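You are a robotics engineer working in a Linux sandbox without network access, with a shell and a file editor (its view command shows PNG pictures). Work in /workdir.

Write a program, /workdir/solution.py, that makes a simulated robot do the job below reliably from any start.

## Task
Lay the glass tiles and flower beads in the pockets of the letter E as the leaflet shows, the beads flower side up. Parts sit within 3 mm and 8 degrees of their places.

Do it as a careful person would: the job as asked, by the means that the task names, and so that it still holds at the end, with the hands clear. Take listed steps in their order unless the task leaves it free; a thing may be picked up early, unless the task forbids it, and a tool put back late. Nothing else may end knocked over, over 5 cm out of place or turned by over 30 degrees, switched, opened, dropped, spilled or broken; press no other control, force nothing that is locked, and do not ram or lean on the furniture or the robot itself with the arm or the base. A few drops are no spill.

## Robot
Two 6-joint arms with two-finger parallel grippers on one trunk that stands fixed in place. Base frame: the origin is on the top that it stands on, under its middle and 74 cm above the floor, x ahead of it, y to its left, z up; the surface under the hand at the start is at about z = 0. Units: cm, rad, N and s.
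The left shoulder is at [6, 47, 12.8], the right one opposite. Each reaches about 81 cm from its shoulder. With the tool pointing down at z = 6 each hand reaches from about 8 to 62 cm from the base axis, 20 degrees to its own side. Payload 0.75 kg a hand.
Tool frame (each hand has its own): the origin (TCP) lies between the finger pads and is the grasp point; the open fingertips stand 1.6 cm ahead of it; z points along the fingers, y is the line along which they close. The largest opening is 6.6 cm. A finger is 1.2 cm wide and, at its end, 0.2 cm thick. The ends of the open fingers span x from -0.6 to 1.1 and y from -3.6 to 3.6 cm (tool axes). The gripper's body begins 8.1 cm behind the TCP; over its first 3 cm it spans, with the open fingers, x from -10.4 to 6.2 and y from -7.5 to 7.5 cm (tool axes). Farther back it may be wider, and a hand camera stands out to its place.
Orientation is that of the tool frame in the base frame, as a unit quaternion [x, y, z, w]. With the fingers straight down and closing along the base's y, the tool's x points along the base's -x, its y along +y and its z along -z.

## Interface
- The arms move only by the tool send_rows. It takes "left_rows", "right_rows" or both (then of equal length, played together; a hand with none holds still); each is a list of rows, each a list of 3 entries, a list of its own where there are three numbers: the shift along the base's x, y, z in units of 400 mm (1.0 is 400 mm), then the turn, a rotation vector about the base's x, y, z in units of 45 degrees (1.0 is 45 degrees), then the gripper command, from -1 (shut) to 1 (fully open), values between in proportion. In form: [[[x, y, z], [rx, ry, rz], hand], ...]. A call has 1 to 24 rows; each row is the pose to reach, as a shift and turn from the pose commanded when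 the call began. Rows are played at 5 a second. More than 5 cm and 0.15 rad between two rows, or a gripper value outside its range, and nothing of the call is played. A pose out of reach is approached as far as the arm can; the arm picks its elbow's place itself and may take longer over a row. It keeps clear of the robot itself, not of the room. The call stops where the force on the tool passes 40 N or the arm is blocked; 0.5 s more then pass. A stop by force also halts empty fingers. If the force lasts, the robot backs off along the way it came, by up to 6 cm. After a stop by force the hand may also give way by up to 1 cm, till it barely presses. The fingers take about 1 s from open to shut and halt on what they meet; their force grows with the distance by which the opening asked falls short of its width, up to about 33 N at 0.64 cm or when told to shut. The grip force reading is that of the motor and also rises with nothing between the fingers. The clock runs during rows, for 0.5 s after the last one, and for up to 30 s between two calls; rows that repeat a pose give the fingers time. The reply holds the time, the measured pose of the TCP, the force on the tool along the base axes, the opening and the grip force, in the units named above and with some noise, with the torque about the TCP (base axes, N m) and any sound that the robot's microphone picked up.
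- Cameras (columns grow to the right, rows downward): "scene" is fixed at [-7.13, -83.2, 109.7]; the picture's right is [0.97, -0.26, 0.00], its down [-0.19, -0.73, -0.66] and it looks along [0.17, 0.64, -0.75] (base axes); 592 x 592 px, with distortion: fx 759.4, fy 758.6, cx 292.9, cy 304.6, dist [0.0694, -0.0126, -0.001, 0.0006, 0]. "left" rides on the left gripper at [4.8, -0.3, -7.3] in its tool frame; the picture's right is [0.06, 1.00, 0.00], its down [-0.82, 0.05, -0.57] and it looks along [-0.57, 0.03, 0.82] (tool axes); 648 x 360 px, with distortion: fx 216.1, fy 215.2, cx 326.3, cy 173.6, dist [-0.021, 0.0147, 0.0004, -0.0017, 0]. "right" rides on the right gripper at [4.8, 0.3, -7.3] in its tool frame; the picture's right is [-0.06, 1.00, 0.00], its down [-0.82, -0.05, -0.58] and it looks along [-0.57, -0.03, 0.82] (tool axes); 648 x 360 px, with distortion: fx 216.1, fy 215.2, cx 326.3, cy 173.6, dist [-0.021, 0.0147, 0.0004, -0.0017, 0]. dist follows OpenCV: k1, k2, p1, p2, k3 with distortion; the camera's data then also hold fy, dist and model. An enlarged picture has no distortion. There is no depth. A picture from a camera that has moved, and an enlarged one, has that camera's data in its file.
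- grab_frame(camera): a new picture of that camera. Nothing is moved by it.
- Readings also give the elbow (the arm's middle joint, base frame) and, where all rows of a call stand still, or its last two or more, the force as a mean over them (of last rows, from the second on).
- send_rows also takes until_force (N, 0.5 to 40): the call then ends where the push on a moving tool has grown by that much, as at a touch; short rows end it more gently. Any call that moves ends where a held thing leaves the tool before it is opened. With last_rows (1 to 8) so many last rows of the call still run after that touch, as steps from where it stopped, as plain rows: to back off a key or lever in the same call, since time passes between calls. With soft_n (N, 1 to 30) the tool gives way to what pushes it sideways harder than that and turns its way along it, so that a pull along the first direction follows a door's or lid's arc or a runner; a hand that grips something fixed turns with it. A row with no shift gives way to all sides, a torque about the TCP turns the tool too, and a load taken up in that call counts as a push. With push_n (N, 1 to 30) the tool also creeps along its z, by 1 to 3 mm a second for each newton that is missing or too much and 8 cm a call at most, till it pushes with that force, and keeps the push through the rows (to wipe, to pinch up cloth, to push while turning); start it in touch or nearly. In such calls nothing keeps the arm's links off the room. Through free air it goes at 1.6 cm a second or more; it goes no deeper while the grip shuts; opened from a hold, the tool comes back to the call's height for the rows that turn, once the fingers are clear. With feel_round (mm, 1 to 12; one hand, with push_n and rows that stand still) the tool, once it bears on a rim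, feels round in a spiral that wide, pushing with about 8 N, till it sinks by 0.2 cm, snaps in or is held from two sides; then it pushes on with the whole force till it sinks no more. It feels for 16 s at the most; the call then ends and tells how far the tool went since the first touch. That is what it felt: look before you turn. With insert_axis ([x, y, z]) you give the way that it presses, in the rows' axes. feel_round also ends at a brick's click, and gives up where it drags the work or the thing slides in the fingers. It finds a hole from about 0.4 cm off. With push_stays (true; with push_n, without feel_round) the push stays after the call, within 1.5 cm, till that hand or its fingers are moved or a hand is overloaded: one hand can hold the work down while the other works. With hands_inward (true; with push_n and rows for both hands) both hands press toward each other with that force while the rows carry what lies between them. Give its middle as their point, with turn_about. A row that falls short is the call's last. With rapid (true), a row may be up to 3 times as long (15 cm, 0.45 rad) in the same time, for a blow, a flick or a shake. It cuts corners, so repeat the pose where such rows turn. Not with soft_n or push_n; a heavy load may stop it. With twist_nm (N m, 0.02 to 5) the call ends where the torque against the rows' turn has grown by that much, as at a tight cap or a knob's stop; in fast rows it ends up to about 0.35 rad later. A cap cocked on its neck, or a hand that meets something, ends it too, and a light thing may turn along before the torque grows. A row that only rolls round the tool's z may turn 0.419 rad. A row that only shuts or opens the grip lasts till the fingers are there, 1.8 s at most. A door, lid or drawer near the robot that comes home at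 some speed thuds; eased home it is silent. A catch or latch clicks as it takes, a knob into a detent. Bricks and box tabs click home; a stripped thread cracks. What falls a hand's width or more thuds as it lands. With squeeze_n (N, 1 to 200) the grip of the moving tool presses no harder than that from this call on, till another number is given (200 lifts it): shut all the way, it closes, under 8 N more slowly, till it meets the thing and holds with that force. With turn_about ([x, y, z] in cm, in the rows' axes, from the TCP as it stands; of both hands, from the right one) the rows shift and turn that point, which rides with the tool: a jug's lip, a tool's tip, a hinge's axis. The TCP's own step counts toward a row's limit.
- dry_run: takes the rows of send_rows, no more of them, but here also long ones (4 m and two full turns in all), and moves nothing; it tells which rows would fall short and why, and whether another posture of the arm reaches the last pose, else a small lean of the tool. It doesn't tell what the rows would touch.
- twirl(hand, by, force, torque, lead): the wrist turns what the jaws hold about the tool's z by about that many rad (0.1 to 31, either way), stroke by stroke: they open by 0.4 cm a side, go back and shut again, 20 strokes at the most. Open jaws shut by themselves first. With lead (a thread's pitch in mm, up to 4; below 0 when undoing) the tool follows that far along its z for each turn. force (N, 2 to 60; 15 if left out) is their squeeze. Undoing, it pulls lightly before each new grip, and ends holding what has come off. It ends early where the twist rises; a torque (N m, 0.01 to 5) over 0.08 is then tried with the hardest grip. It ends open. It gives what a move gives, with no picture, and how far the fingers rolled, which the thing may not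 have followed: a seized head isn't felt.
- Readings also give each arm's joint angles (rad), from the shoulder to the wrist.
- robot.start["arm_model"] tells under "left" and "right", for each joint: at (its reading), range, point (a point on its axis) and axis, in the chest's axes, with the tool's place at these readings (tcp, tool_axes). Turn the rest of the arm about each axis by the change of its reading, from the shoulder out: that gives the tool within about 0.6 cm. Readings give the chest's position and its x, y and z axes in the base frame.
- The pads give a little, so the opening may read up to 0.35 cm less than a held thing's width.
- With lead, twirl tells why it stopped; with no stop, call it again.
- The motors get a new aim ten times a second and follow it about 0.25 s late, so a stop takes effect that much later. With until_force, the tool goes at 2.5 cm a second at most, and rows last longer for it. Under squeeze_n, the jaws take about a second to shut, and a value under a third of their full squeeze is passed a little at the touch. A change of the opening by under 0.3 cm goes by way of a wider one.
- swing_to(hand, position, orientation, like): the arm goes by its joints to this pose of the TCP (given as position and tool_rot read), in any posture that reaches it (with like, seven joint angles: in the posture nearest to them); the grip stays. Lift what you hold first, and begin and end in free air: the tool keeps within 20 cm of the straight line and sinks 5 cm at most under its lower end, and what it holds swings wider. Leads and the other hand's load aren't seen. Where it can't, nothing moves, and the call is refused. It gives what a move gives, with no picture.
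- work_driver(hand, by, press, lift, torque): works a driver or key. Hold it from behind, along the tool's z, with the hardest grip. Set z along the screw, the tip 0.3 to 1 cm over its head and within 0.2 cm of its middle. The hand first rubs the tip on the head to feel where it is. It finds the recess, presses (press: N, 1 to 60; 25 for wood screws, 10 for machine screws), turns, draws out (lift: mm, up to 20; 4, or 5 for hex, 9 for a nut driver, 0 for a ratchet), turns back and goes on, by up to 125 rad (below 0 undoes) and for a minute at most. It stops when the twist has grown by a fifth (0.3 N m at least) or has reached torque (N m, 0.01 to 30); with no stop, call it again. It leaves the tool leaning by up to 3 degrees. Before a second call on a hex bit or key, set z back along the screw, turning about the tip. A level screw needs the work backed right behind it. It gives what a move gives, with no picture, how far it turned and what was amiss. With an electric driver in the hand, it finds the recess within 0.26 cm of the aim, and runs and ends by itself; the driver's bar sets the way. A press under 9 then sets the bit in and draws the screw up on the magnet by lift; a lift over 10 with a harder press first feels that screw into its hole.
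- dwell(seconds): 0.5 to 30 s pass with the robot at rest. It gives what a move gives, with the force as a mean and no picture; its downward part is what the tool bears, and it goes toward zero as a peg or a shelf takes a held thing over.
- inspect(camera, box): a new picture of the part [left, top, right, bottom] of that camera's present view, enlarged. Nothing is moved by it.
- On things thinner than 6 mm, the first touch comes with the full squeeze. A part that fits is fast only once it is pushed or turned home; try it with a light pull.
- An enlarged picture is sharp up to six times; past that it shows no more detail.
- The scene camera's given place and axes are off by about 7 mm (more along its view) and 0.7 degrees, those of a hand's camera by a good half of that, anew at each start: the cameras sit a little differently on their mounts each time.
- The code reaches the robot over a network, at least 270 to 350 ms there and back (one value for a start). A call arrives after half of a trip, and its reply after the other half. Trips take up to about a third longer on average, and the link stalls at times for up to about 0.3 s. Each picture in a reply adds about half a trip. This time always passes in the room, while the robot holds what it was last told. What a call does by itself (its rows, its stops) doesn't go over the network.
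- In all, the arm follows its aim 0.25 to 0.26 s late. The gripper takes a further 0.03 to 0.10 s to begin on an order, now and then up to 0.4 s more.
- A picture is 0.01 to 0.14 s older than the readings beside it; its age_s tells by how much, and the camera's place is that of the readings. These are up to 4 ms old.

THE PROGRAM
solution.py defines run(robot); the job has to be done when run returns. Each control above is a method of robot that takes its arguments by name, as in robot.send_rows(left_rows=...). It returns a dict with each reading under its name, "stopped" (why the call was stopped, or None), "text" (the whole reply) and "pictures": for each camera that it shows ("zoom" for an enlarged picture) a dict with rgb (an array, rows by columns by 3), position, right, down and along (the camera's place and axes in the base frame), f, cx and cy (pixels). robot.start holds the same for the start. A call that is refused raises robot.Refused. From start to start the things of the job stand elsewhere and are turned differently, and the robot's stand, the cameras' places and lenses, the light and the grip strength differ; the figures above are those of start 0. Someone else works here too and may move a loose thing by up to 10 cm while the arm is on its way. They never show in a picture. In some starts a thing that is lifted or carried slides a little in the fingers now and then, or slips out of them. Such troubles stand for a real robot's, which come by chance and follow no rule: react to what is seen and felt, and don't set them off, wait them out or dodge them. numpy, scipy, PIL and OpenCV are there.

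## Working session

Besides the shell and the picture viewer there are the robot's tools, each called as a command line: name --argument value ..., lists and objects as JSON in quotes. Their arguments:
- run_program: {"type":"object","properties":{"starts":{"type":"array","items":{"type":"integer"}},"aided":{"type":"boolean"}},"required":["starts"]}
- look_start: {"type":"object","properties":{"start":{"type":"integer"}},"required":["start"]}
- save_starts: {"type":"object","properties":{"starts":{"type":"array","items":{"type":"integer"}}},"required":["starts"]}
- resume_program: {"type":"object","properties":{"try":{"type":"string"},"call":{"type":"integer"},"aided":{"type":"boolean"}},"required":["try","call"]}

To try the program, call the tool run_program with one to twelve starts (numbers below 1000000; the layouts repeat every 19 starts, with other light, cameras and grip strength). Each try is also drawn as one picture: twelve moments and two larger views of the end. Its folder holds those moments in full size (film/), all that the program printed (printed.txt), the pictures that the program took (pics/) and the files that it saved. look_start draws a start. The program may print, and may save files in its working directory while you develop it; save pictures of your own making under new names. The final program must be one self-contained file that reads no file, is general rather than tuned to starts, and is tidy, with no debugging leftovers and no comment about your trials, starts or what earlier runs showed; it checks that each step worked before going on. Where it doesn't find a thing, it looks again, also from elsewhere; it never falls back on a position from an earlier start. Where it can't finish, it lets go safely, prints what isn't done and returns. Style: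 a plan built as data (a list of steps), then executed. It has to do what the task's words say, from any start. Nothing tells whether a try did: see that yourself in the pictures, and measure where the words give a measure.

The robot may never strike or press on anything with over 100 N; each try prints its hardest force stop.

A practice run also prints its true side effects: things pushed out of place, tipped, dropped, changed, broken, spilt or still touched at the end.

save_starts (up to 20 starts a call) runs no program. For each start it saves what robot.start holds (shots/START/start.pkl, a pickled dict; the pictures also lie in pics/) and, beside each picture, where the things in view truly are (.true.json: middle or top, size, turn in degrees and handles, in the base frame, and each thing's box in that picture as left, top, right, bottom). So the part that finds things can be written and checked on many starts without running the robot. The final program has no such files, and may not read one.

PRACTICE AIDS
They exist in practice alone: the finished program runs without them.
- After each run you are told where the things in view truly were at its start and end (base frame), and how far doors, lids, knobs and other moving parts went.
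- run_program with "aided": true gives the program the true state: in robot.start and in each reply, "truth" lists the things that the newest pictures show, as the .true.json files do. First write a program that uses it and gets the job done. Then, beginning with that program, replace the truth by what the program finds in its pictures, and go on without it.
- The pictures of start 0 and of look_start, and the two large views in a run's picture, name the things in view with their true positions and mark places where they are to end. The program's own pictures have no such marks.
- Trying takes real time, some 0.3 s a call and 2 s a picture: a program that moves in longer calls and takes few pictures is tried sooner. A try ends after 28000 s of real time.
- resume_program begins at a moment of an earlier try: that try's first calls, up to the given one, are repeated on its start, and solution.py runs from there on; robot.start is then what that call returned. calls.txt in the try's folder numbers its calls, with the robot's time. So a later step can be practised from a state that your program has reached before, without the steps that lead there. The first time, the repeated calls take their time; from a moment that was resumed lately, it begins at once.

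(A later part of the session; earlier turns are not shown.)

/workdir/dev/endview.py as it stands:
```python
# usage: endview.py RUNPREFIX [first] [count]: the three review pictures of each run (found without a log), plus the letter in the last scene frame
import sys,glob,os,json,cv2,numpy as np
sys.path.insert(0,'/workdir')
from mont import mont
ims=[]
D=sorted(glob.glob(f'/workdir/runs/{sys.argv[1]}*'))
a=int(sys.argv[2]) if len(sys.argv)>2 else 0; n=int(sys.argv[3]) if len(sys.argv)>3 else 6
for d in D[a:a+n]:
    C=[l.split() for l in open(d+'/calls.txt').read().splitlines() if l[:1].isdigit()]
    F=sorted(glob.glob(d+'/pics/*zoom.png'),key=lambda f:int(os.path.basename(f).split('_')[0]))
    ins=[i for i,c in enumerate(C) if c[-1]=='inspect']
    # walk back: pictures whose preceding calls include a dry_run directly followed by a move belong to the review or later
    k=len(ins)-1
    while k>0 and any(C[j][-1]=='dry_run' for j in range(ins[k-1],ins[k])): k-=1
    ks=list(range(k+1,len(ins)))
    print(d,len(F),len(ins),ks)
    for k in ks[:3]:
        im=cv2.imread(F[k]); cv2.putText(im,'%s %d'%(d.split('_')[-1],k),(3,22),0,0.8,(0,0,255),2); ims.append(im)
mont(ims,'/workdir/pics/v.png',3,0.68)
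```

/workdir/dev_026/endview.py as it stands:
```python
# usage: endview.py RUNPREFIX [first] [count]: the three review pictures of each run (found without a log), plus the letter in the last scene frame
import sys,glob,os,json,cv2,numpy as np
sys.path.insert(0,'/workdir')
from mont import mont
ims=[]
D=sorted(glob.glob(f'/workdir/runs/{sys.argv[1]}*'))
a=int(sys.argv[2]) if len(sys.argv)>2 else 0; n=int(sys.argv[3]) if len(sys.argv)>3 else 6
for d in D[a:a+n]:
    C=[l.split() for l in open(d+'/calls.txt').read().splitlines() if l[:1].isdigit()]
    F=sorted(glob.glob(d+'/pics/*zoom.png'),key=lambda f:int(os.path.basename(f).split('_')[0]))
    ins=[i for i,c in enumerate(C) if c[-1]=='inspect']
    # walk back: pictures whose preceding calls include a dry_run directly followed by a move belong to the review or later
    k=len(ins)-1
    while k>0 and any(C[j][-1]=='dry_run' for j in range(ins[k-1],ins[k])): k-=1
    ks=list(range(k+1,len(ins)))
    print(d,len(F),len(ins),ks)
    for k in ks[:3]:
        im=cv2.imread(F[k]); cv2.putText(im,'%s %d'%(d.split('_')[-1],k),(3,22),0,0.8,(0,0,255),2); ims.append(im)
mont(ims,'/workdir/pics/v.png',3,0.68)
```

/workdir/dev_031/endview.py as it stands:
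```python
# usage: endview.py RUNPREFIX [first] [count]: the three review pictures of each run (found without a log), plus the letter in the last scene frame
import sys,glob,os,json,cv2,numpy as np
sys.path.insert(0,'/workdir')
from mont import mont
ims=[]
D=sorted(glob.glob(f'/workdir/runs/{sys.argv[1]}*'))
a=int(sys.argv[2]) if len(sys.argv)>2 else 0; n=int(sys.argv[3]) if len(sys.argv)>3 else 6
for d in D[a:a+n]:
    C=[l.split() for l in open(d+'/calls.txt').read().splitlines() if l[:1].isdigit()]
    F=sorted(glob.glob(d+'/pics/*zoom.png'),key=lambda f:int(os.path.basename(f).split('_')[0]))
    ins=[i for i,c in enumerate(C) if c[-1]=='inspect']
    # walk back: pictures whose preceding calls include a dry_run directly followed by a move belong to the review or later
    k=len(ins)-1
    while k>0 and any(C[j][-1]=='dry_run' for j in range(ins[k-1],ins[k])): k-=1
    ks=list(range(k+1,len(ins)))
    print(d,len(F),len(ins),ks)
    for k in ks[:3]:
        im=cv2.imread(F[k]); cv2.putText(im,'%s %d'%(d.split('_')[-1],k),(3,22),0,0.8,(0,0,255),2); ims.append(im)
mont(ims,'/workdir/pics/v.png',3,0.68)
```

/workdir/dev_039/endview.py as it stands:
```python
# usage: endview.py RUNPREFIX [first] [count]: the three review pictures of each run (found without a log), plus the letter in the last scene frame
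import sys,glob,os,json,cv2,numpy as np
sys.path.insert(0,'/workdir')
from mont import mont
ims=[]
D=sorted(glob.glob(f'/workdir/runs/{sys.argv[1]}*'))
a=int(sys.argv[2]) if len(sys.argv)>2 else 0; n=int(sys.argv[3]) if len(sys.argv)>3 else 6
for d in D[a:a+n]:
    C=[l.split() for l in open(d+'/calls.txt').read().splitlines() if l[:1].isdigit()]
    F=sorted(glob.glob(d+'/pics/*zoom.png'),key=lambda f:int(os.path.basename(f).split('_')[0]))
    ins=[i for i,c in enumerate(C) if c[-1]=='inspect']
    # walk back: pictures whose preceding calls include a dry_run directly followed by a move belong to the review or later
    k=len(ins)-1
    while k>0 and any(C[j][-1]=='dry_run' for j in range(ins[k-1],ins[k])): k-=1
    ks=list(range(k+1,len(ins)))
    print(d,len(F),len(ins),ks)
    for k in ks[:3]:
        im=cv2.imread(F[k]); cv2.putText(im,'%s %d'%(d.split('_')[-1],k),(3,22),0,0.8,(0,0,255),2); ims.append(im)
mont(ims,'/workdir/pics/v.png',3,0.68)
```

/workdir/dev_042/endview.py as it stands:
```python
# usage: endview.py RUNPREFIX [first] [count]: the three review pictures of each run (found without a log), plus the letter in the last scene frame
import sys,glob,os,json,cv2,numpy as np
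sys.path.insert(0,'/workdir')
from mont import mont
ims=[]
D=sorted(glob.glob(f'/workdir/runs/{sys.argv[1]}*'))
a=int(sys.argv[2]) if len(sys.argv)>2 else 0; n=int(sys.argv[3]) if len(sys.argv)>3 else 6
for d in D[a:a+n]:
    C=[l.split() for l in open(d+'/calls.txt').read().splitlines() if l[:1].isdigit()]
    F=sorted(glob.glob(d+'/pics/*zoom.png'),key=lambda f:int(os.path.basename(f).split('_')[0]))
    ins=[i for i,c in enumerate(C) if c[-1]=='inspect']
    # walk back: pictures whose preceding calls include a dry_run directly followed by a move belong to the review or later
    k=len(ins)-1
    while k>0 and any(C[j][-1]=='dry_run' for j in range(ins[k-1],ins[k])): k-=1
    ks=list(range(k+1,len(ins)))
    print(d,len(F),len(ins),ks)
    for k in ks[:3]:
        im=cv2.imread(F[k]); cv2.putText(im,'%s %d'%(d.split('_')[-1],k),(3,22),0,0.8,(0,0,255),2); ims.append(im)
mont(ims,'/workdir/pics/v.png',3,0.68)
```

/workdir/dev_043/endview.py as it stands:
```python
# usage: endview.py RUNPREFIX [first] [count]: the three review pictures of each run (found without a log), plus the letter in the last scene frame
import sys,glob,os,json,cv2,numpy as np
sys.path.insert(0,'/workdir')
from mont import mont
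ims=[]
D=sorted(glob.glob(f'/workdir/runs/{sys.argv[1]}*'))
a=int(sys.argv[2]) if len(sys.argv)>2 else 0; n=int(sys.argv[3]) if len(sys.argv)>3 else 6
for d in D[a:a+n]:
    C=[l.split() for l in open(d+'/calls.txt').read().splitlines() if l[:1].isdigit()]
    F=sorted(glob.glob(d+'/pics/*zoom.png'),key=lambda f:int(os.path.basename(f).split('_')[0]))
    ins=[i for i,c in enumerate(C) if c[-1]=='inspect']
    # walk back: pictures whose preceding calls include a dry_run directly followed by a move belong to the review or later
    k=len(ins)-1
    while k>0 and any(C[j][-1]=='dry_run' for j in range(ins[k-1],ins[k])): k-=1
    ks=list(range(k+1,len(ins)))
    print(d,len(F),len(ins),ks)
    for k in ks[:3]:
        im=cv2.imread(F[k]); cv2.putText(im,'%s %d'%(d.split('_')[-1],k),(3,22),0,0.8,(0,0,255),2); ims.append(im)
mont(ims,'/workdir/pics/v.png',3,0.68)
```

run_program --starts '[700000,700006,700008,700010,700012,700014,700016,812345,823456,834567,845678,856789]'

```text
start 700000: the program ran to its end; ended at 776 s after 606 calls; force stops 0; side effects: none; picture: runs/045_start700000/film.png
truly, at the start (base frame, cm): pocketed ee letter middle [40.6, 0.4, 1.3], turned -81.0 degrees; glass tile middle [23.3, -1.8, 0.6], turned -124.0 degrees; glass tile middle [9.3, 8.6, 0.6], turned 140.0 degrees; glass tile middle [50.1, -14.5, 0.6], turned 130.0 degrees; flower bead middle [17.7, -1.6, 0.6], turned 78.0 degrees; glass tile middle [30.3, 36.0, 0.6], turned 47.0 degrees; glass tile middle [19.6, 21.7, 0.6], turned -19.0 degrees; flower bead middle [47.5, 27.1, 0.6], turned 114.0 degrees; glass tile middle [43.6, -36.7, 0.6], turned 75.0 degrees; flower bead middle [32.0, -12.9, 1.0], turned 147.0 degrees; glass tile middle [46.5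, -19.6, 0.6], turned 1.0 degrees; glass tile middle [36.9, -13.4, 1.0], turned -9.0 degrees; glass tile middle [18.6, -17.6, 0.6], turned 115.0 degrees; glass tile middle [16.0, -30.4, 0.6], turned -77.0 degrees; glass tile middle [11.0, -26.2, 0.6], turned -42.0 degrees; flower bead middle [31.4, -31.0, 0.6], turned -95.0 degrees
truly, at the end (base frame, cm): pocketed ee letter middle [41.0, 0.2, 1.3], turned -82.0 degrees; glass tile middle [49.2, 5.9, 2.7], turned -173.0 degrees; glass tile middle [49.6, 2.9, 2.7], turned -172.0 degrees; glass tile middle [41.2, -1.2, 2.7], turned 98.0 degrees; flower bead middle [50.4, -3.2, 2.7], turned 53.0 degrees; glass tile middle [40.8, 1.6, 2.7], turned 8.0 degrees; glass tile middle [43.3, 5.1, 2.7], turned -83.0 degrees; flower bead middle [40.4, 4.6, 2.7], turned 143.0 degrees; glass tile middle [34.4, 3.8, 2.7], turned -82.0 degrees; glass tile middle [31.5, 3.4, 2.7], turned -173.0 degrees; flower bead middle [41.5, -4.3, 2.7], turned -173.0 degrees; glass tile middle [37.4, 4.2, 2.7], turned 98.0 degrees; glass tile middle [46.3, 5.4, 2.7], turned -172.0 degrees; glass tile middle [50.1, -0.1, 2.7], turned 97.0 degrees; glass tile middle [31.9, 0.6, 2.7], turned -172.0 degrees; glass tile middle [32.2, -2.5, 2.7], turned 8.0 degrees

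start 700006: the program ran to its end; ended at 729 s after 563 calls; force stops 0; side effects: none; picture: runs/045_start700006/film.png
truly, at the start (base frame, cm): pocketed ee letter middle [33.0, 11.2, 1.3], turned -85.0 degrees; glass tile middle [32.5, 33.7, 1.0], turned 175.0 degrees; glass tile middle [21.2, 42.6, 0.6], turned 101.0 degrees; glass tile middle [35.1, 23.2, 1.0], turned -128.0 degrees; flower bead middle [32.2, 44.0, 0.6], turned 21.0 degrees; glass tile middle [20.3, 26.4, 1.0], turned -164.0 degrees; glass tile middle [14.3, 30.9, 0.6], turned -35.0 degrees; flower bead middle [43.0, 34.2, 0.6], turned -21.0 degrees; glass tile middle [43.6, 43.3, 0.6], turned 85.0 degrees; glass tile middle [26.1, -26.4, 0.6], turned -83.0 degrees; glass tile middle [42.7, -10.0, 0.6], turned -170.0 degrees; glass tile middle [32.8, -4.7, 1.0], turned -151.0 degrees; glass tile middle [6.1, -19.2, 0.6], turned -108.0 degrees; glass tile middle [10.1, -8.7, 0.6], turned -78.0 degrees; glass tile middle [26.3, -21.2, 0.6], turned 1.0 degrees; flower bead middle [42.6, 0.3, 0.6], turned -49.0 degrees
truly, at the end (base frame, cm): pocketed ee letter middle [33.7, 11.1, 1.3], turned -85.0 degrees; glass tile middle [24.9, 8.8, 2.7], turned -176.0 degrees; glass tile middle [36.2, 15.8, 2.7], turned 5.0 degrees; glass tile middle [42.2, 16.4, 2.7], turned -175.0 degrees; flower bead middle [43.1, 7.3, 2.7], turned -40.0 degrees; glass tile middle [39.3, 16.1, 2.7], turned -85.0 degrees; glass tile middle [42.6, 13.3, 2.7], turned -85.0 degrees; flower bead middle [33.4, 15.5, 2.7], turned 94.0 degrees; glass tile middle [27.4, 15.0, 2.7], turned 5.0 degrees; glass tile middle [33.8, 9.6, 2.7], turned 5.0 degrees; flower bead middle [34.1, 6.5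, 2.7], turned -175.0 degrees; glass tile middle [24.6, 11.8, 2.7], turned -84.0 degrees; glass tile middle [33.5, 12.6, 2.7], turned -175.0 degrees; glass tile middle [42.8, 10.3, 2.7], turned -85.0 degrees; glass tile middle [30.4, 15.3, 2.7], turned -85.0 degrees; glass tile middle [24.3, 14.8, 2.7], turned 5.0 degrees

start 700008: the program ran to its end; ended at 651 s after 545 calls; force stops 0; side effects: none; picture: runs/045_start700008/film.png
truly, at the start (base frame, cm): pocketed ee letter middle [34.0, 11.2, 1.3], turned 96.0 degrees; glass tile middle [25.5, 24.6, 1.0], turned -178.0 degrees; glass tile middle [47.4, 24.7, 0.6], turned -11.0 degrees; glass tile middle [28.1, 37.4, 1.0], turned -13.0 degrees; flower bead middle [37.0, 24.4, 1.0], turned 137.0 degrees; glass tile middle [40.0, 46.2, 0.6], turned -179.0 degrees; glass tile middle [47.1, 41.4, 0.6], turned -3.0 degrees; flower bead middle [34.2, 35.2, 1.0], turned -150.0 degrees; glass tile middle [31.1, 48.3, 0.6], turned -101.0 degrees; glass tile middle [34.6, -21.4, 0.6], turned -68.0 degrees; flower bead middle [45.8, -18.8, 0.6], turned 93.0 degrees; glass tile middle [46.6, 0.4, 0.6], turned -44.0 degrees; glass tile middle [32.6, 0.8, 0.6], turned -87.0 degrees; glass tile middle [57.1, -12.9, 0.6], turned -108.0 degrees; glass tile middle [17.3, 13.9, 0.6], turned 143.0 degrees; glass tile middle [40.3, -13.4, 1.0], turned 167.0 degrees
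truly, at the end (base frame, cm): pocketed ee letter middle [34.2, 12.0, 1.3], turned 95.0 degrees; glass tile middle [43.6, 8.4, 2.7], turned -175.0 degrees; glass tile middle [37.6, 7.8, 2.7], turned 6.0 degrees; glass tile middle [43.0, 14.3, 2.7], turned -85.0 degrees; flower bead middle [24.8, 15.7, 2.7], turned 95.0 degrees; glass tile middle [34.3, 10.5, 2.7], turned 95.0 degrees; glass tile middle [43.3, 11.4, 2.7], turned 6.0 degrees; flower bead middle [33.8, 16.5, 2.7], turned 141.0 degrees; glass tile middle [28.6, 6.9, 2.7], turned -84.0 degrees; glass tile middle [25.6, 6.6, 2.7], turned -85.0 degrees; flower bead middle [34.6, 7.4, 2.7], turned 53.0 degrees; glass tile middle [25.4, 9.5, 2.7], turned 5.0 degrees; glass tile middle [40.7, 8.0, 2.7], turned 5.0 degrees; glass tile middle [25.1, 12.6, 2.7], turned -85.0 degrees; glass tile middle [31.6, 7.2, 2.7], turned 95.0 degrees; glass tile middle [34.0, 13.4, 2.7], turned -175.0 degrees

start 700010: the program ran to its end; ended at 743 s after 555 calls; force stops 0; side effects: none; picture: runs/045_start700010/film.png
truly, at the start (base frame, cm): pocketed ee letter middle [35.7, 0.7, 1.3], turned -87.0 degrees; glass tile middle [11.0, 5.2, 0.6], turned 80.0 degrees; glass tile middle [16.0, 27.9, 0.6], turned 100.0 degrees; glass tile middle [27.8, 19.0, 1.0], turned 73.0 degrees; flower bead middle [30.8, 14.1, 1.0], turned 144.0 degrees; glass tile middle [44.4, 20.2, 0.6], turned -23.0 degrees; glass tile middle [13.7, 15.7, 0.6], turned 84.0 degrees; flower bead middle [36.0, 34.6, 0.6], turned 7.0 degrees; glass tile middle [46.1, 34.0, 0.6], turned -145.0 degrees; glass tile middle [40.9, -18.8, 1.0], turned 174.0 degrees; flower bead middle [21.1, -7.2, 0.6], turned 165.0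 degrees; glass tile middle [25.0, -32.9, 0.6], turned 52.0 degrees; glass tile middle [10.8, -14.6, 0.6], turned 65.0 degrees; glass tile middle [28.3, -16.2, 1.0], turned 133.0 degrees; glass tile middle [50.9, -17.6, 0.6], turned -1.0 degrees; glass tile middle [19.8, -19.8, 0.6], turned 77.0 degrees
truly, at the end (base frame, cm): pocketed ee letter middle [35.9, 0.8, 1.3], turned -86.0 degrees; glass tile middle [44.6, 6.0, 2.7], turned 94.0 degrees; glass tile middle [38.6, 5.5, 2.7], turned 94.0 degrees; glass tile middle [26.7, 4.6, 2.7], turned 4.0 degrees; flower bead middle [27.3, -4.3, 2.7], turned 94.0 degrees; glass tile middle [29.5, 4.9, 2.7], turned 4.0 degrees; glass tile middle [44.8, 3.0, 2.7], turned 94.0 degrees; flower bead middle [35.5, 5.3, 2.7], turned 50.0 degrees; glass tile middle [41.5, 5.8, 2.7], turned 4.0 degrees; glass tile middle [44.9, 0.0, 2.7], turned -86.0 degrees; flower bead middle [36.2, -3.7, 2.7], turned -176.0 degrees; glass tile middle [26.8, 1.6, 2.7], turned 94.0 degrees; glass tile middle [35.8, 2.3, 2.7], turned 95.0 degrees; glass tile middle [27.1, -1.3, 2.7], turned -176.0 degrees; glass tile middle [32.5, 5.0, 2.7], turned 95.0 degrees; glass tile middle [36.0, -0.7, 2.7], turned 94.0 degrees

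start 700012: the program ran to its end; ended at 676 s after 540 calls; force stops 0; side effects: none; picture: runs/045_start700012/film.png
truly, at the start (base frame, cm): pocketed ee letter middle [30.0, -10.0, 1.3], turned -90.0 degrees; glass tile middle [25.3, 17.4, 1.0], turned 90.0 degrees; glass tile middle [42.9, -0.1, 0.6], turned 164.0 degrees; glass tile middle [11.7, 20.4, 0.6], turned -136.0 degrees; flower bead middle [11.2, -2.3, 0.6], turned -160.0 degrees; glass tile middle [11.4, -8.5, 0.6], turned -179.0 degrees; glass tile middle [44.1, 24.5, 0.6], turned -37.0 degrees; flower bead middle [32.0, 3.0, 1.0], turned -141.0 degrees; glass tile middle [43.0, 5.5, 0.6], turned 52.0 degrees; glass tile middle [13.2, -15.9, 0.6], turned -173.0 degrees; flower bead middle [34.5, -26.2, 1.0], turned -171.0 degrees; glass tile middle [27.6, -43.9, 0.6], turned 162.0 degrees; glass tile middle [44.3, -17.8, 0.6], turned -100.0 degrees; glass tile middle [13.3, -27.0, 0.6], turned 36.0 degrees; glass tile middle [8.2, -35.9, 0.6], turned 150.0 degrees; glass tile middle [24.8, -19.2, 0.6], turned 2.0 degrees
truly, at the end (base frame, cm): pocketed ee letter middle [30.3, -9.9, 1.3], turned -90.0 degrees; glass tile middle [21.3, -5.2, 2.7], turned 90.0 degrees; glass tile middle [27.4, -5.3, 2.7], turned 180.0 degrees; glass tile middle [21.2, -11.3, 2.7], turned 179.0 degrees; flower bead middle [21.2, -14.4, 2.7], turned -135.0 degrees; glass tile middle [36.4, -5.3, 2.7], turned 89.0 degrees; glass tile middle [33.3, -5.4, 2.7], turned -91.0 degrees; flower bead middle [30.3, -14.3, 2.7], turned -91.0 degrees; glass tile middle [24.3, -5.3, 2.7], turned 180.0 degrees; glass tile middle [39.3, -11.3, 2.7], turned 180.0 degrees; flower bead middle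 [30.2, -5.4, 2.7], turned 134.0 degrees; glass tile middle [21.3, -8.3, 2.7], turned -90.0 degrees; glass tile middle [30.2, -8.4, 2.7], turned -90.0 degrees; glass tile middle [39.3, -5.5, 2.7], turned 90.0 degrees; glass tile middle [39.4, -8.4, 2.7], turned 0.0 degrees; glass tile middle [30.3, -11.3, 2.7], turned -1.0 degrees

start 700014: the program ran to its end; ended at 827 s after 648 calls; force stops 0; side effects: none; picture: runs/045_start700014/film.png
truly, at the start (base frame, cm): pocketed ee letter middle [24.1, -0.9, 1.3], turned -87.0 degrees; glass tile middle [21.2, 40.0, 0.6], turned 65.0 degrees; glass tile middle [2.3, 11.9, 0.6], turned 89.0 degrees; glass tile middle [32.4, 33.6, 0.6], turned -17.0 degrees; flower bead middle [3.8, 19.8, 0.6], turned 24.0 degrees; glass tile middle [34.0, 22.4, 0.6], turned -126.0 degrees; glass tile middle [19.5, 27.0, 1.0], turned 16.0 degrees; glass tile middle [6.4, 7.9, 0.6], turned -165.0 degrees; glass tile middle [4.4, -23.7, 0.6], turned 74.0 degrees; flower bead middle [-4.8, -7.2, 0.6], turned -117.0 degrees; glass tile middle [28.9, -15.1, 0.6], turned -73.0 degrees; glass tile middle [20.7, -34.6, 0.6], turned -130.0 degrees; glass tile middle [12.0, 13.1, 1.0], turned 144.0 degrees; glass tile middle [13.1, -26.6, 1.0], turned 87.0 degrees; glass tile middle [33.2, -21.9, 0.6], turned -9.0 degrees; flower bead middle [31.2, 11.1, 0.6], turned -15.0 degrees
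truly, at the end (base frame, cm): pocketed ee letter middle [24.0, -0.5, 1.3], turned -89.0 degrees; glass tile middle [32.9, 4.2, 2.7], turned 2.0 degrees; glass tile middle [15.1, 0.7, 2.7], turned -179.0 degrees; glass tile middle [24.0, -2.0, 2.7], turned 2.0 degrees; flower bead middle [15.1, -5.2, 2.7], turned 46.0 degrees; glass tile middle [29.9, 4.2, 2.7], turned 1.0 degrees; glass tile middle [33.0, 1.2, 2.7], turned 1.0 degrees; flower bead middle [24.1, -5.0, 2.7], turned -133.0 degrees; glass tile middle [24.1, 1.0, 2.7], turned -89.0 degrees; glass tile middle [14.9, 3.7, 2.7], turned 91.0 degrees; flower bead middle [23.9, 4.0, 2.7], turned -134.0 degrees; glass tile middle [20.9, 3.8, 2.7], turned 1.0 degrees; glass tile middle [18.0, 3.9, 2.7], turned -179.0 degrees; glass tile middle [15.0, -2.2, 2.7], turned -178.0 degrees; glass tile middle [26.9, 4.0, 2.7], turned 91.0 degrees; glass tile middle [33.1, -1.8, 2.7], turned 1.0 degrees

start 700016: the program ran to its end; ended at 766 s after 630 calls; force stops 0; side effects: none; picture: runs/045_start700016/film.png
truly, at the start (base frame, cm): pocketed ee letter middle [38.2, 11.2, 1.3], turned -90.0 degrees; glass tile middle [51.1, 31.5, 0.6], turned -147.0 degrees; glass tile middle [35.4, 49.2, 0.6], turned 130.0 degrees; glass tile middle [39.3, -4.5, 1.0], turned 64.0 degrees; flower bead middle [26.4, 27.4, 1.0], turned 66.0 degrees; glass tile middle [18.6, 40.2, 0.6], turned 106.0 degrees; glass tile middle [42.7, 36.5, 1.0], turned -5.0 degrees; flower bead middle [18.6, 29.9, 0.6], turned -31.0 degrees; glass tile middle [52.0, 1.1, 0.6], turned 113.0 degrees; glass tile middle [17.7, -6.1, 0.6], turned -151.0 degrees; flower bead middle [12.4, -9.9, 0.6], turned -7.0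 degrees; glass tile middle [12.3, 12.5, 0.6], turned -21.0 degrees; glass tile middle [28.1, -5.3, 1.0], turned 60.0 degrees; glass tile middle [25.5, -25.3, 0.6], turned 22.0 degrees; glass tile middle [33.7, -3.1, 1.0], turned -83.0 degrees; glass tile middle [35.1, -23.5, 0.6], turned -56.0 degrees
truly, at the end (base frame, cm): pocketed ee letter middle [38.4, 11.0, 1.3], turned -91.0 degrees; glass tile middle [47.3, 9.5, 2.7], turned 89.0 degrees; glass tile middle [35.4, 15.6, 2.7], turned -1.0 degrees; glass tile middle [47.4, 15.5, 2.7], turned 89.0 degrees; flower bead middle [47.2, 6.5, 2.7], turned -1.0 degrees; glass tile middle [32.5, 15.6, 2.7], turned 90.0 degrees; glass tile middle [29.3, 12.7, 2.7], turned -91.0 degrees; flower bead middle [38.3, 15.5, 2.7], turned 44.0 degrees; glass tile middle [44.4, 15.4, 2.7], turned 179.0 degrees; glass tile middle [38.4, 9.5, 2.7], turned 89.0 degrees; flower bead middle [38.2, 6.6, 2.7], turned -1.0 degrees; glass tile middle [47.3, 12.5, 2.7], turned -1.0 degrees; glass tile middle [38.4, 12.6, 2.7], turned -1.0 degrees; glass tile middle [29.5, 15.7, 2.7], turned -91.0 degrees; glass tile middle [41.4, 15.5, 2.7], turned -1.0 degrees; glass tile middle [29.4, 9.7, 2.7], turned -1.0 degrees

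start 812345: the program ran to its end; ended at 743 s after 560 calls; force stops 0; side effects: none; picture: runs/045_start812345/film.png
truly, at the start (base frame, cm): pocketed ee letter middle [34.9, 6.2, 1.3], turned 92.0 degrees; glass tile middle [49.9, 27.9, 0.6], turned -94.0 degrees; glass tile middle [7.4, 11.8, 0.6], turned 34.0 degrees; glass tile middle [5.3, 30.1, 0.6], turned -34.0 degrees; flower bead middle [40.0, 40.0, 0.6], turned 62.0 degrees; glass tile middle [11.7, 19.4, 0.6], turned -35.0 degrees; glass tile middle [18.7, 10.9, 0.6], turned 106.0 degrees; flower bead middle [41.6, 24.4, 0.6], turned 133.0 degrees; glass tile middle [43.0, -7.3, 0.6], turned -26.0 degrees; glass tile middle [6.0, -14.5, 0.6], turned -180.0 degrees; flower bead middle [9.1, -25.4, 0.6], turned -110.0 degrees; glass tile middle [41.3, -25.3, 0.6], turned 72.0 degrees; glass tile middle [32.6, -34.5, 0.6], turned 47.0 degrees; glass tile middle [43.9, -12.6, 0.6], turned -72.0 degrees; glass tile middle [17.6, 2.8, 0.6], turned 50.0 degrees; glass tile middle [35.8, -23.3, 1.0], turned -179.0 degrees
truly, at the end (base frame, cm): pocketed ee letter middle [34.8, 6.3, 1.3], turned 93.0 degrees; glass tile middle [44.0, 2.2, 2.7], turned 3.0 degrees; glass tile middle [38.0, 2.0, 2.7], turned 2.0 degrees; glass tile middle [34.7, 7.8, 2.7], turned 3.0 degrees; flower bead middle [25.6, 10.4, 2.7], turned 2.0 degrees; glass tile middle [41.1, 2.0, 2.7], turned 2.0 degrees; glass tile middle [32.0, 1.7, 2.7], turned 92.0 degrees; flower bead middle [34.6, 10.9, 2.7], turned 47.0 degrees; glass tile middle [34.8, 4.8, 2.7], turned 2.0 degrees; glass tile middle [26.0, 1.4, 2.7], turned -178.0 degrees; flower bead middle [34.9, 1.7, 2.7], turned -178.0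 degrees; glass tile middle [25.9, 4.4, 2.7], turned 92.0 degrees; glass tile middle [29.0, 1.5, 2.7], turned 2.0 degrees; glass tile middle [25.7, 7.5, 2.7], turned 3.0 degrees; glass tile middle [43.8, 5.2, 2.7], turned 2.0 degrees; glass tile middle [43.7, 8.2, 2.7], turned -178.0 degrees

start 823456: the program ran to its end; ended at 688 s after 547 calls; force stops 0; side effects: none; picture: runs/045_start823456/film.png
truly, at the start (base frame, cm): pocketed ee letter middle [35.0, 0.0, 1.3], turned -90.0 degrees; glass tile middle [50.7, 21.1, 0.6], turned -110.0 degrees; glass tile middle [17.0, 14.7, 0.6], turned -77.0 degrees; glass tile middle [37.0, 33.7, 0.6], turned 98.0 degrees; flower bead middle [40.3, 16.1, 1.0], turned -45.0 degrees; glass tile middle [45.8, 10.3, 0.6], turned -142.0 degrees; glass tile middle [45.7, -11.7, 0.6], turned 69.0 degrees; flower bead middle [29.0, 19.7, 1.0], turned 144.0 degrees; glass tile middle [34.3, 16.2, 1.0], turned -71.0 degrees; glass tile middle [20.2, 3.9, 0.6], turned -171.0 degrees; flower bead middle [25.5, -9.4, 0.6], turned -81.0 degrees; glass tile middle [16.1, -3.6, 0.6], turned -97.0 degrees; glass tile middle [39.2, -39.3, 0.6], turned -98.0 degrees; glass tile middle [17.0, -19.9, 0.6], turned -23.0 degrees; glass tile middle [38.7, 9.1, 0.6], turned 83.0 degrees; glass tile middle [19.0, -27.4, 0.6], turned -23.0 degrees
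truly, at the end (base frame, cm): pocketed ee letter middle [35.4, 0.1, 1.3], turned -89.0 degrees; glass tile middle [26.3, 4.4, 2.7], turned -179.0 degrees; glass tile middle [32.4, 4.5, 2.7], turned -89.0 degrees; glass tile middle [44.3, 4.8, 2.7], turned 1.0 degrees; flower bead middle [26.5, -4.6, 2.7], turned -89.0 degrees; glass tile middle [41.4, 4.6, 2.7], turned -89.0 degrees; glass tile middle [26.4, 1.3, 2.7], turned 1.0 degrees; flower bead middle [35.3, 4.6, 2.7], turned -178.0 degrees; glass tile middle [35.4, 1.6, 2.7], turned -89.0 degrees; glass tile middle [26.5, -1.6, 2.7], turned -179.0 degrees; flower bead middle [35.5, -4.5, 2.7], turned -89.0 degrees; glass tile middle [44.3, 1.8, 2.7], turned -89.0 degrees; glass tile middle [29.4, 4.5, 2.7], turned -89.0 degrees; glass tile middle [35.4, -1.4, 2.7], turned 1.0 degrees; glass tile middle [38.3, 4.6, 2.7], turned 91.0 degrees; glass tile middle [44.5, -1.3, 2.7], turned 1.0 degrees

start 834567: the program ran to its end; ended at 681 s after 528 calls; force stops 0; side effects: none; picture: runs/045_start834567/film.png
truly, at the start (base frame, cm): pocketed ee letter middle [30.0, 0.0, 1.3], turned -90.0 degrees; glass tile middle [2.6, 17.1, 0.6], turned 73.0 degrees; glass tile middle [9.0, 26.3, 0.6], turned 136.0 degrees; glass tile middle [20.8, 27.1, 1.0], turned 138.0 degrees; flower bead middle [12.6, -8.0, 0.6], turned -169.0 degrees; glass tile middle [18.1, 35.5, 0.6], turned -62.0 degrees; glass tile middle [13.0, 34.0, 0.6], turned 145.0 degrees; flower bead middle [24.6, 34.8, 0.6], turned 154.0 degrees; glass tile middle [43.4, 17.2, 0.6], turned 19.0 degrees; glass tile middle [13.1, 17.1, 0.6], turned -165.0 degrees; flower bead middle [33.8, -24.0, 1.0], turned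 48.0 degrees; glass tile middle [32.2, -34.0, 0.6], turned 59.0 degrees; glass tile middle [44.5, -15.5, 0.6], turned 0.0 degrees; glass tile middle [12.6, -0.4, 0.6], turned 26.0 degrees; glass tile middle [18.4, -32.2, 0.6], turned 4.0 degrees; glass tile middle [27.1, -33.7, 0.6], turned -125.0 degrees
truly, at the end (base frame, cm): pocketed ee letter middle [30.1, 0.1, 1.3], turned -90.0 degrees; glass tile middle [39.0, -1.3, 2.7], turned 90.0 degrees; glass tile middle [33.0, 4.7, 2.7], turned 90.0 degrees; glass tile middle [21.1, -1.3, 2.7], turned 90.0 degrees; flower bead middle [39.0, -4.4, 2.7], turned 180.0 degrees; glass tile middle [24.0, 4.6, 2.7], turned 0.0 degrees; glass tile middle [27.1, 4.6, 2.7], turned 90.0 degrees; flower bead middle [30.0, 4.6, 2.7], turned -179.0 degrees; glass tile middle [36.1, 4.6, 2.7], turned 90.0 degrees; glass tile middle [39.0, 4.7, 2.7], turned 180.0 degrees; flower bead middle [30.0, -4.3, 2.7], turned 90.0 degrees; glass tile middle [39.1, 1.7, 2.7], turned 90.0 degrees; glass tile middle [30.1, 1.6, 2.7], turned 0.0 degrees; glass tile middle [21.1, 4.7, 2.7], turned 0.0 degrees; glass tile middle [21.0, 1.7, 2.7], turned 0.0 degrees; glass tile middle [30.0, -1.4, 2.7], turned -90.0 degrees

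start 845678: the program ran to its end; ended at 761 s after 555 calls; force stops 0; side effects: none; picture: runs/045_start845678/film.png
truly, at the start (base frame, cm): pocketed ee letter middle [36.6, 6.4, 1.3], turned -91.0 degrees; glass tile middle [40.1, 18.0, 1.0], turned 159.0 degrees; glass tile middle [48.5, 20.3, 0.6], turned -47.0 degrees; glass tile middle [49.6, 25.2, 0.6], turned -50.0 degrees; flower bead middle [19.3, 32.1, 0.6], turned -28.0 degrees; glass tile middle [15.5, 19.4, 0.6], turned 67.0 degrees; glass tile middle [21.2, 9.2, 0.6], turned 25.0 degrees; flower bead middle [36.3, 39.4, 0.6], turned -53.0 degrees; glass tile middle [38.9, 29.3, 1.0], turned -106.0 degrees; glass tile middle [21.8, -19.8, 0.6], turned -25.0 degrees; flower bead middle [19.8, 2.0, 0.6], turned 146.0 degrees; glass tile middle [43.7, -3.4, 0.6], turned -84.0 degrees; glass tile middle [28.4, -29.1, 0.6], turned 97.0 degrees; glass tile middle [10.2, -10.3, 0.6], turned -45.0 degrees; glass tile middle [22.6, -29.2, 0.6], turned -24.0 degrees; glass tile middle [26.7, -8.1, 1.0], turned -111.0 degrees
truly, at the end (base frame, cm): pocketed ee letter middle [36.7, 6.5, 1.3], turned -91.0 degrees; glass tile middle [36.6, 5.0, 2.7], turned 89.0 degrees; glass tile middle [33.9, 11.0, 2.7], turned -1.0 degrees; glass tile middle [27.9, 11.1, 2.7], turned -1.0 degrees; flower bead middle [45.7, 1.7, 2.7], turned 89.0 degrees; glass tile middle [42.8, 10.9, 2.7], turned 179.0 degrees; glass tile middle [39.9, 10.8, 2.7], turned -1.0 degrees; flower bead middle [36.7, 10.9, 2.7], turned -46.0 degrees; glass tile middle [30.7, 11.1, 2.7], turned -91.0 degrees; glass tile middle [27.6, 5.1, 2.7], turned 89.0 degrees; flower bead middle [36.5, 2.0, 2.7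], turned 134.0 degrees; glass tile middle [45.7, 7.8, 2.7], turned -91.0 degrees; glass tile middle [36.7, 8.0, 2.7], turned 179.0 degrees; glass tile middle [45.8, 10.8, 2.7], turned -2.0 degrees; glass tile middle [27.7, 8.1, 2.7], turned -1.0 degrees; glass tile middle [45.7, 4.7, 2.7], turned -1.0 degrees

start 856789: the program ran to its end; ended at 753 s after 602 calls; force stops 0; side effects: none; picture: runs/045_start856789/film.png
truly, at the start (base frame, cm): pocketed ee letter middle [37.6, 8.7, 1.3], turned 91.0 degrees; glass tile middle [32.4, 46.9, 0.6], turned 52.0 degrees; glass tile middle [50.2, 29.2, 0.6], turned 23.0 degrees; glass tile middle [12.7, 34.9, 0.6], turned -74.0 degrees; flower bead middle [7.4, 25.9, 0.6], turned -66.0 degrees; glass tile middle [52.1, 42.8, 0.6], turned -57.0 degrees; glass tile middle [12.5, 15.7, 0.6], turned 109.0 degrees; flower bead middle [48.3, 38.1, 0.6], turned 93.0 degrees; glass tile middle [49.0, 19.9, 0.6], turned -161.0 degrees; glass tile middle [9.8, -11.2, 0.6], turned 103.0 degrees; flower bead middle [22.3, -24.3, 0.6], turned -74.0 degrees; glass tile middle [13.2, 5.2, 0.6], turned -30.0 degrees; glass tile middle [8.1, -0.5, 0.6], turned -65.0 degrees; glass tile middle [32.9, -10.0, 1.0], turned 115.0 degrees; glass tile middle [21.7, 8.7, 0.6], turned 129.0 degrees; glass tile middle [54.2, -10.3, 0.6], turned 85.0 degrees
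truly, at the end (base frame, cm): pocketed ee letter middle [38.4, 8.3, 1.3], turned 90.0 degrees; glass tile middle [47.4, 9.9, 2.7], turned 91.0 degrees; glass tile middle [47.3, 6.9, 2.7], turned -90.0 degrees; glass tile middle [38.4, 9.7, 2.7], turned 0.0 degrees; flower bead middle [29.5, 12.8, 2.7], turned -90.0 degrees; glass tile middle [44.4, 3.9, 2.7], turned 0.0 degrees; glass tile middle [35.4, 3.8, 2.7], turned 90.0 degrees; flower bead middle [38.3, 12.9, 2.7], turned 92.0 degrees; glass tile middle [38.4, 6.8, 2.7], turned -180.0 degrees; glass tile middle [47.4, 3.9, 2.7], turned 90.0 degrees; flower bead middle [38.4, 3.8, 2.7], turned -136.0 degrees; glass tile middle [41.5, 3.8, 2.7], turned -90.0 degrees; glass tile middle [32.4, 3.9, 2.7], turned -90.0 degrees; glass tile middle [29.5, 3.8, 2.7], turned -179.0 degrees; glass tile middle [29.4, 6.8, 2.7], turned 90.0 degrees; glass tile middle [29.4, 9.8, 2.7], turned 91.0 degrees
```

```bash
cd /workdir && cat runs/045_*/printed.txt | head; python3 dev/endview.py 045 0 6; cp pics/v.png pics/v1.png; python3 dev/endview.py 045 6 6
```

```text
/workdir/runs/045_start700000 218 218 [212, 213, 214, 215, 216, 217]
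/workdir/runs/045_start700006 201 201 [195, 196, 197, 198, 199, 200]
/workdir/runs/045_start700008 194 194 [187, 188, 189, 190, 191, 192, 193]
/workdir/runs/045_start700010 200 200 [196, 197, 198, 199]
/workdir/runs/045_start700012 188 188 [183, 184, 185, 186, 187]
/workdir/runs/045_start700014 224 224 [218, 219, 220, 221, 222, 223]
/workdir/runs/045_start700016 218 218 [212, 213, 214, 215, 216, 217]
/workdir/runs/045_start812345 191 191 [186, 187, 188, 189, 190]
/workdir/runs/045_start823456 193 193 [186, 187, 188, 189, 190, 191, 192]
/workdir/runs/045_start834567 184 184 [177, 178, 179, 180, 181, 182, 183]
/workdir/runs/045_start845678 197 197 [191, 192, 193, 194, 195, 196]
/workdir/runs/045_start856789 195 195 [191, 192, 193, 194]
```

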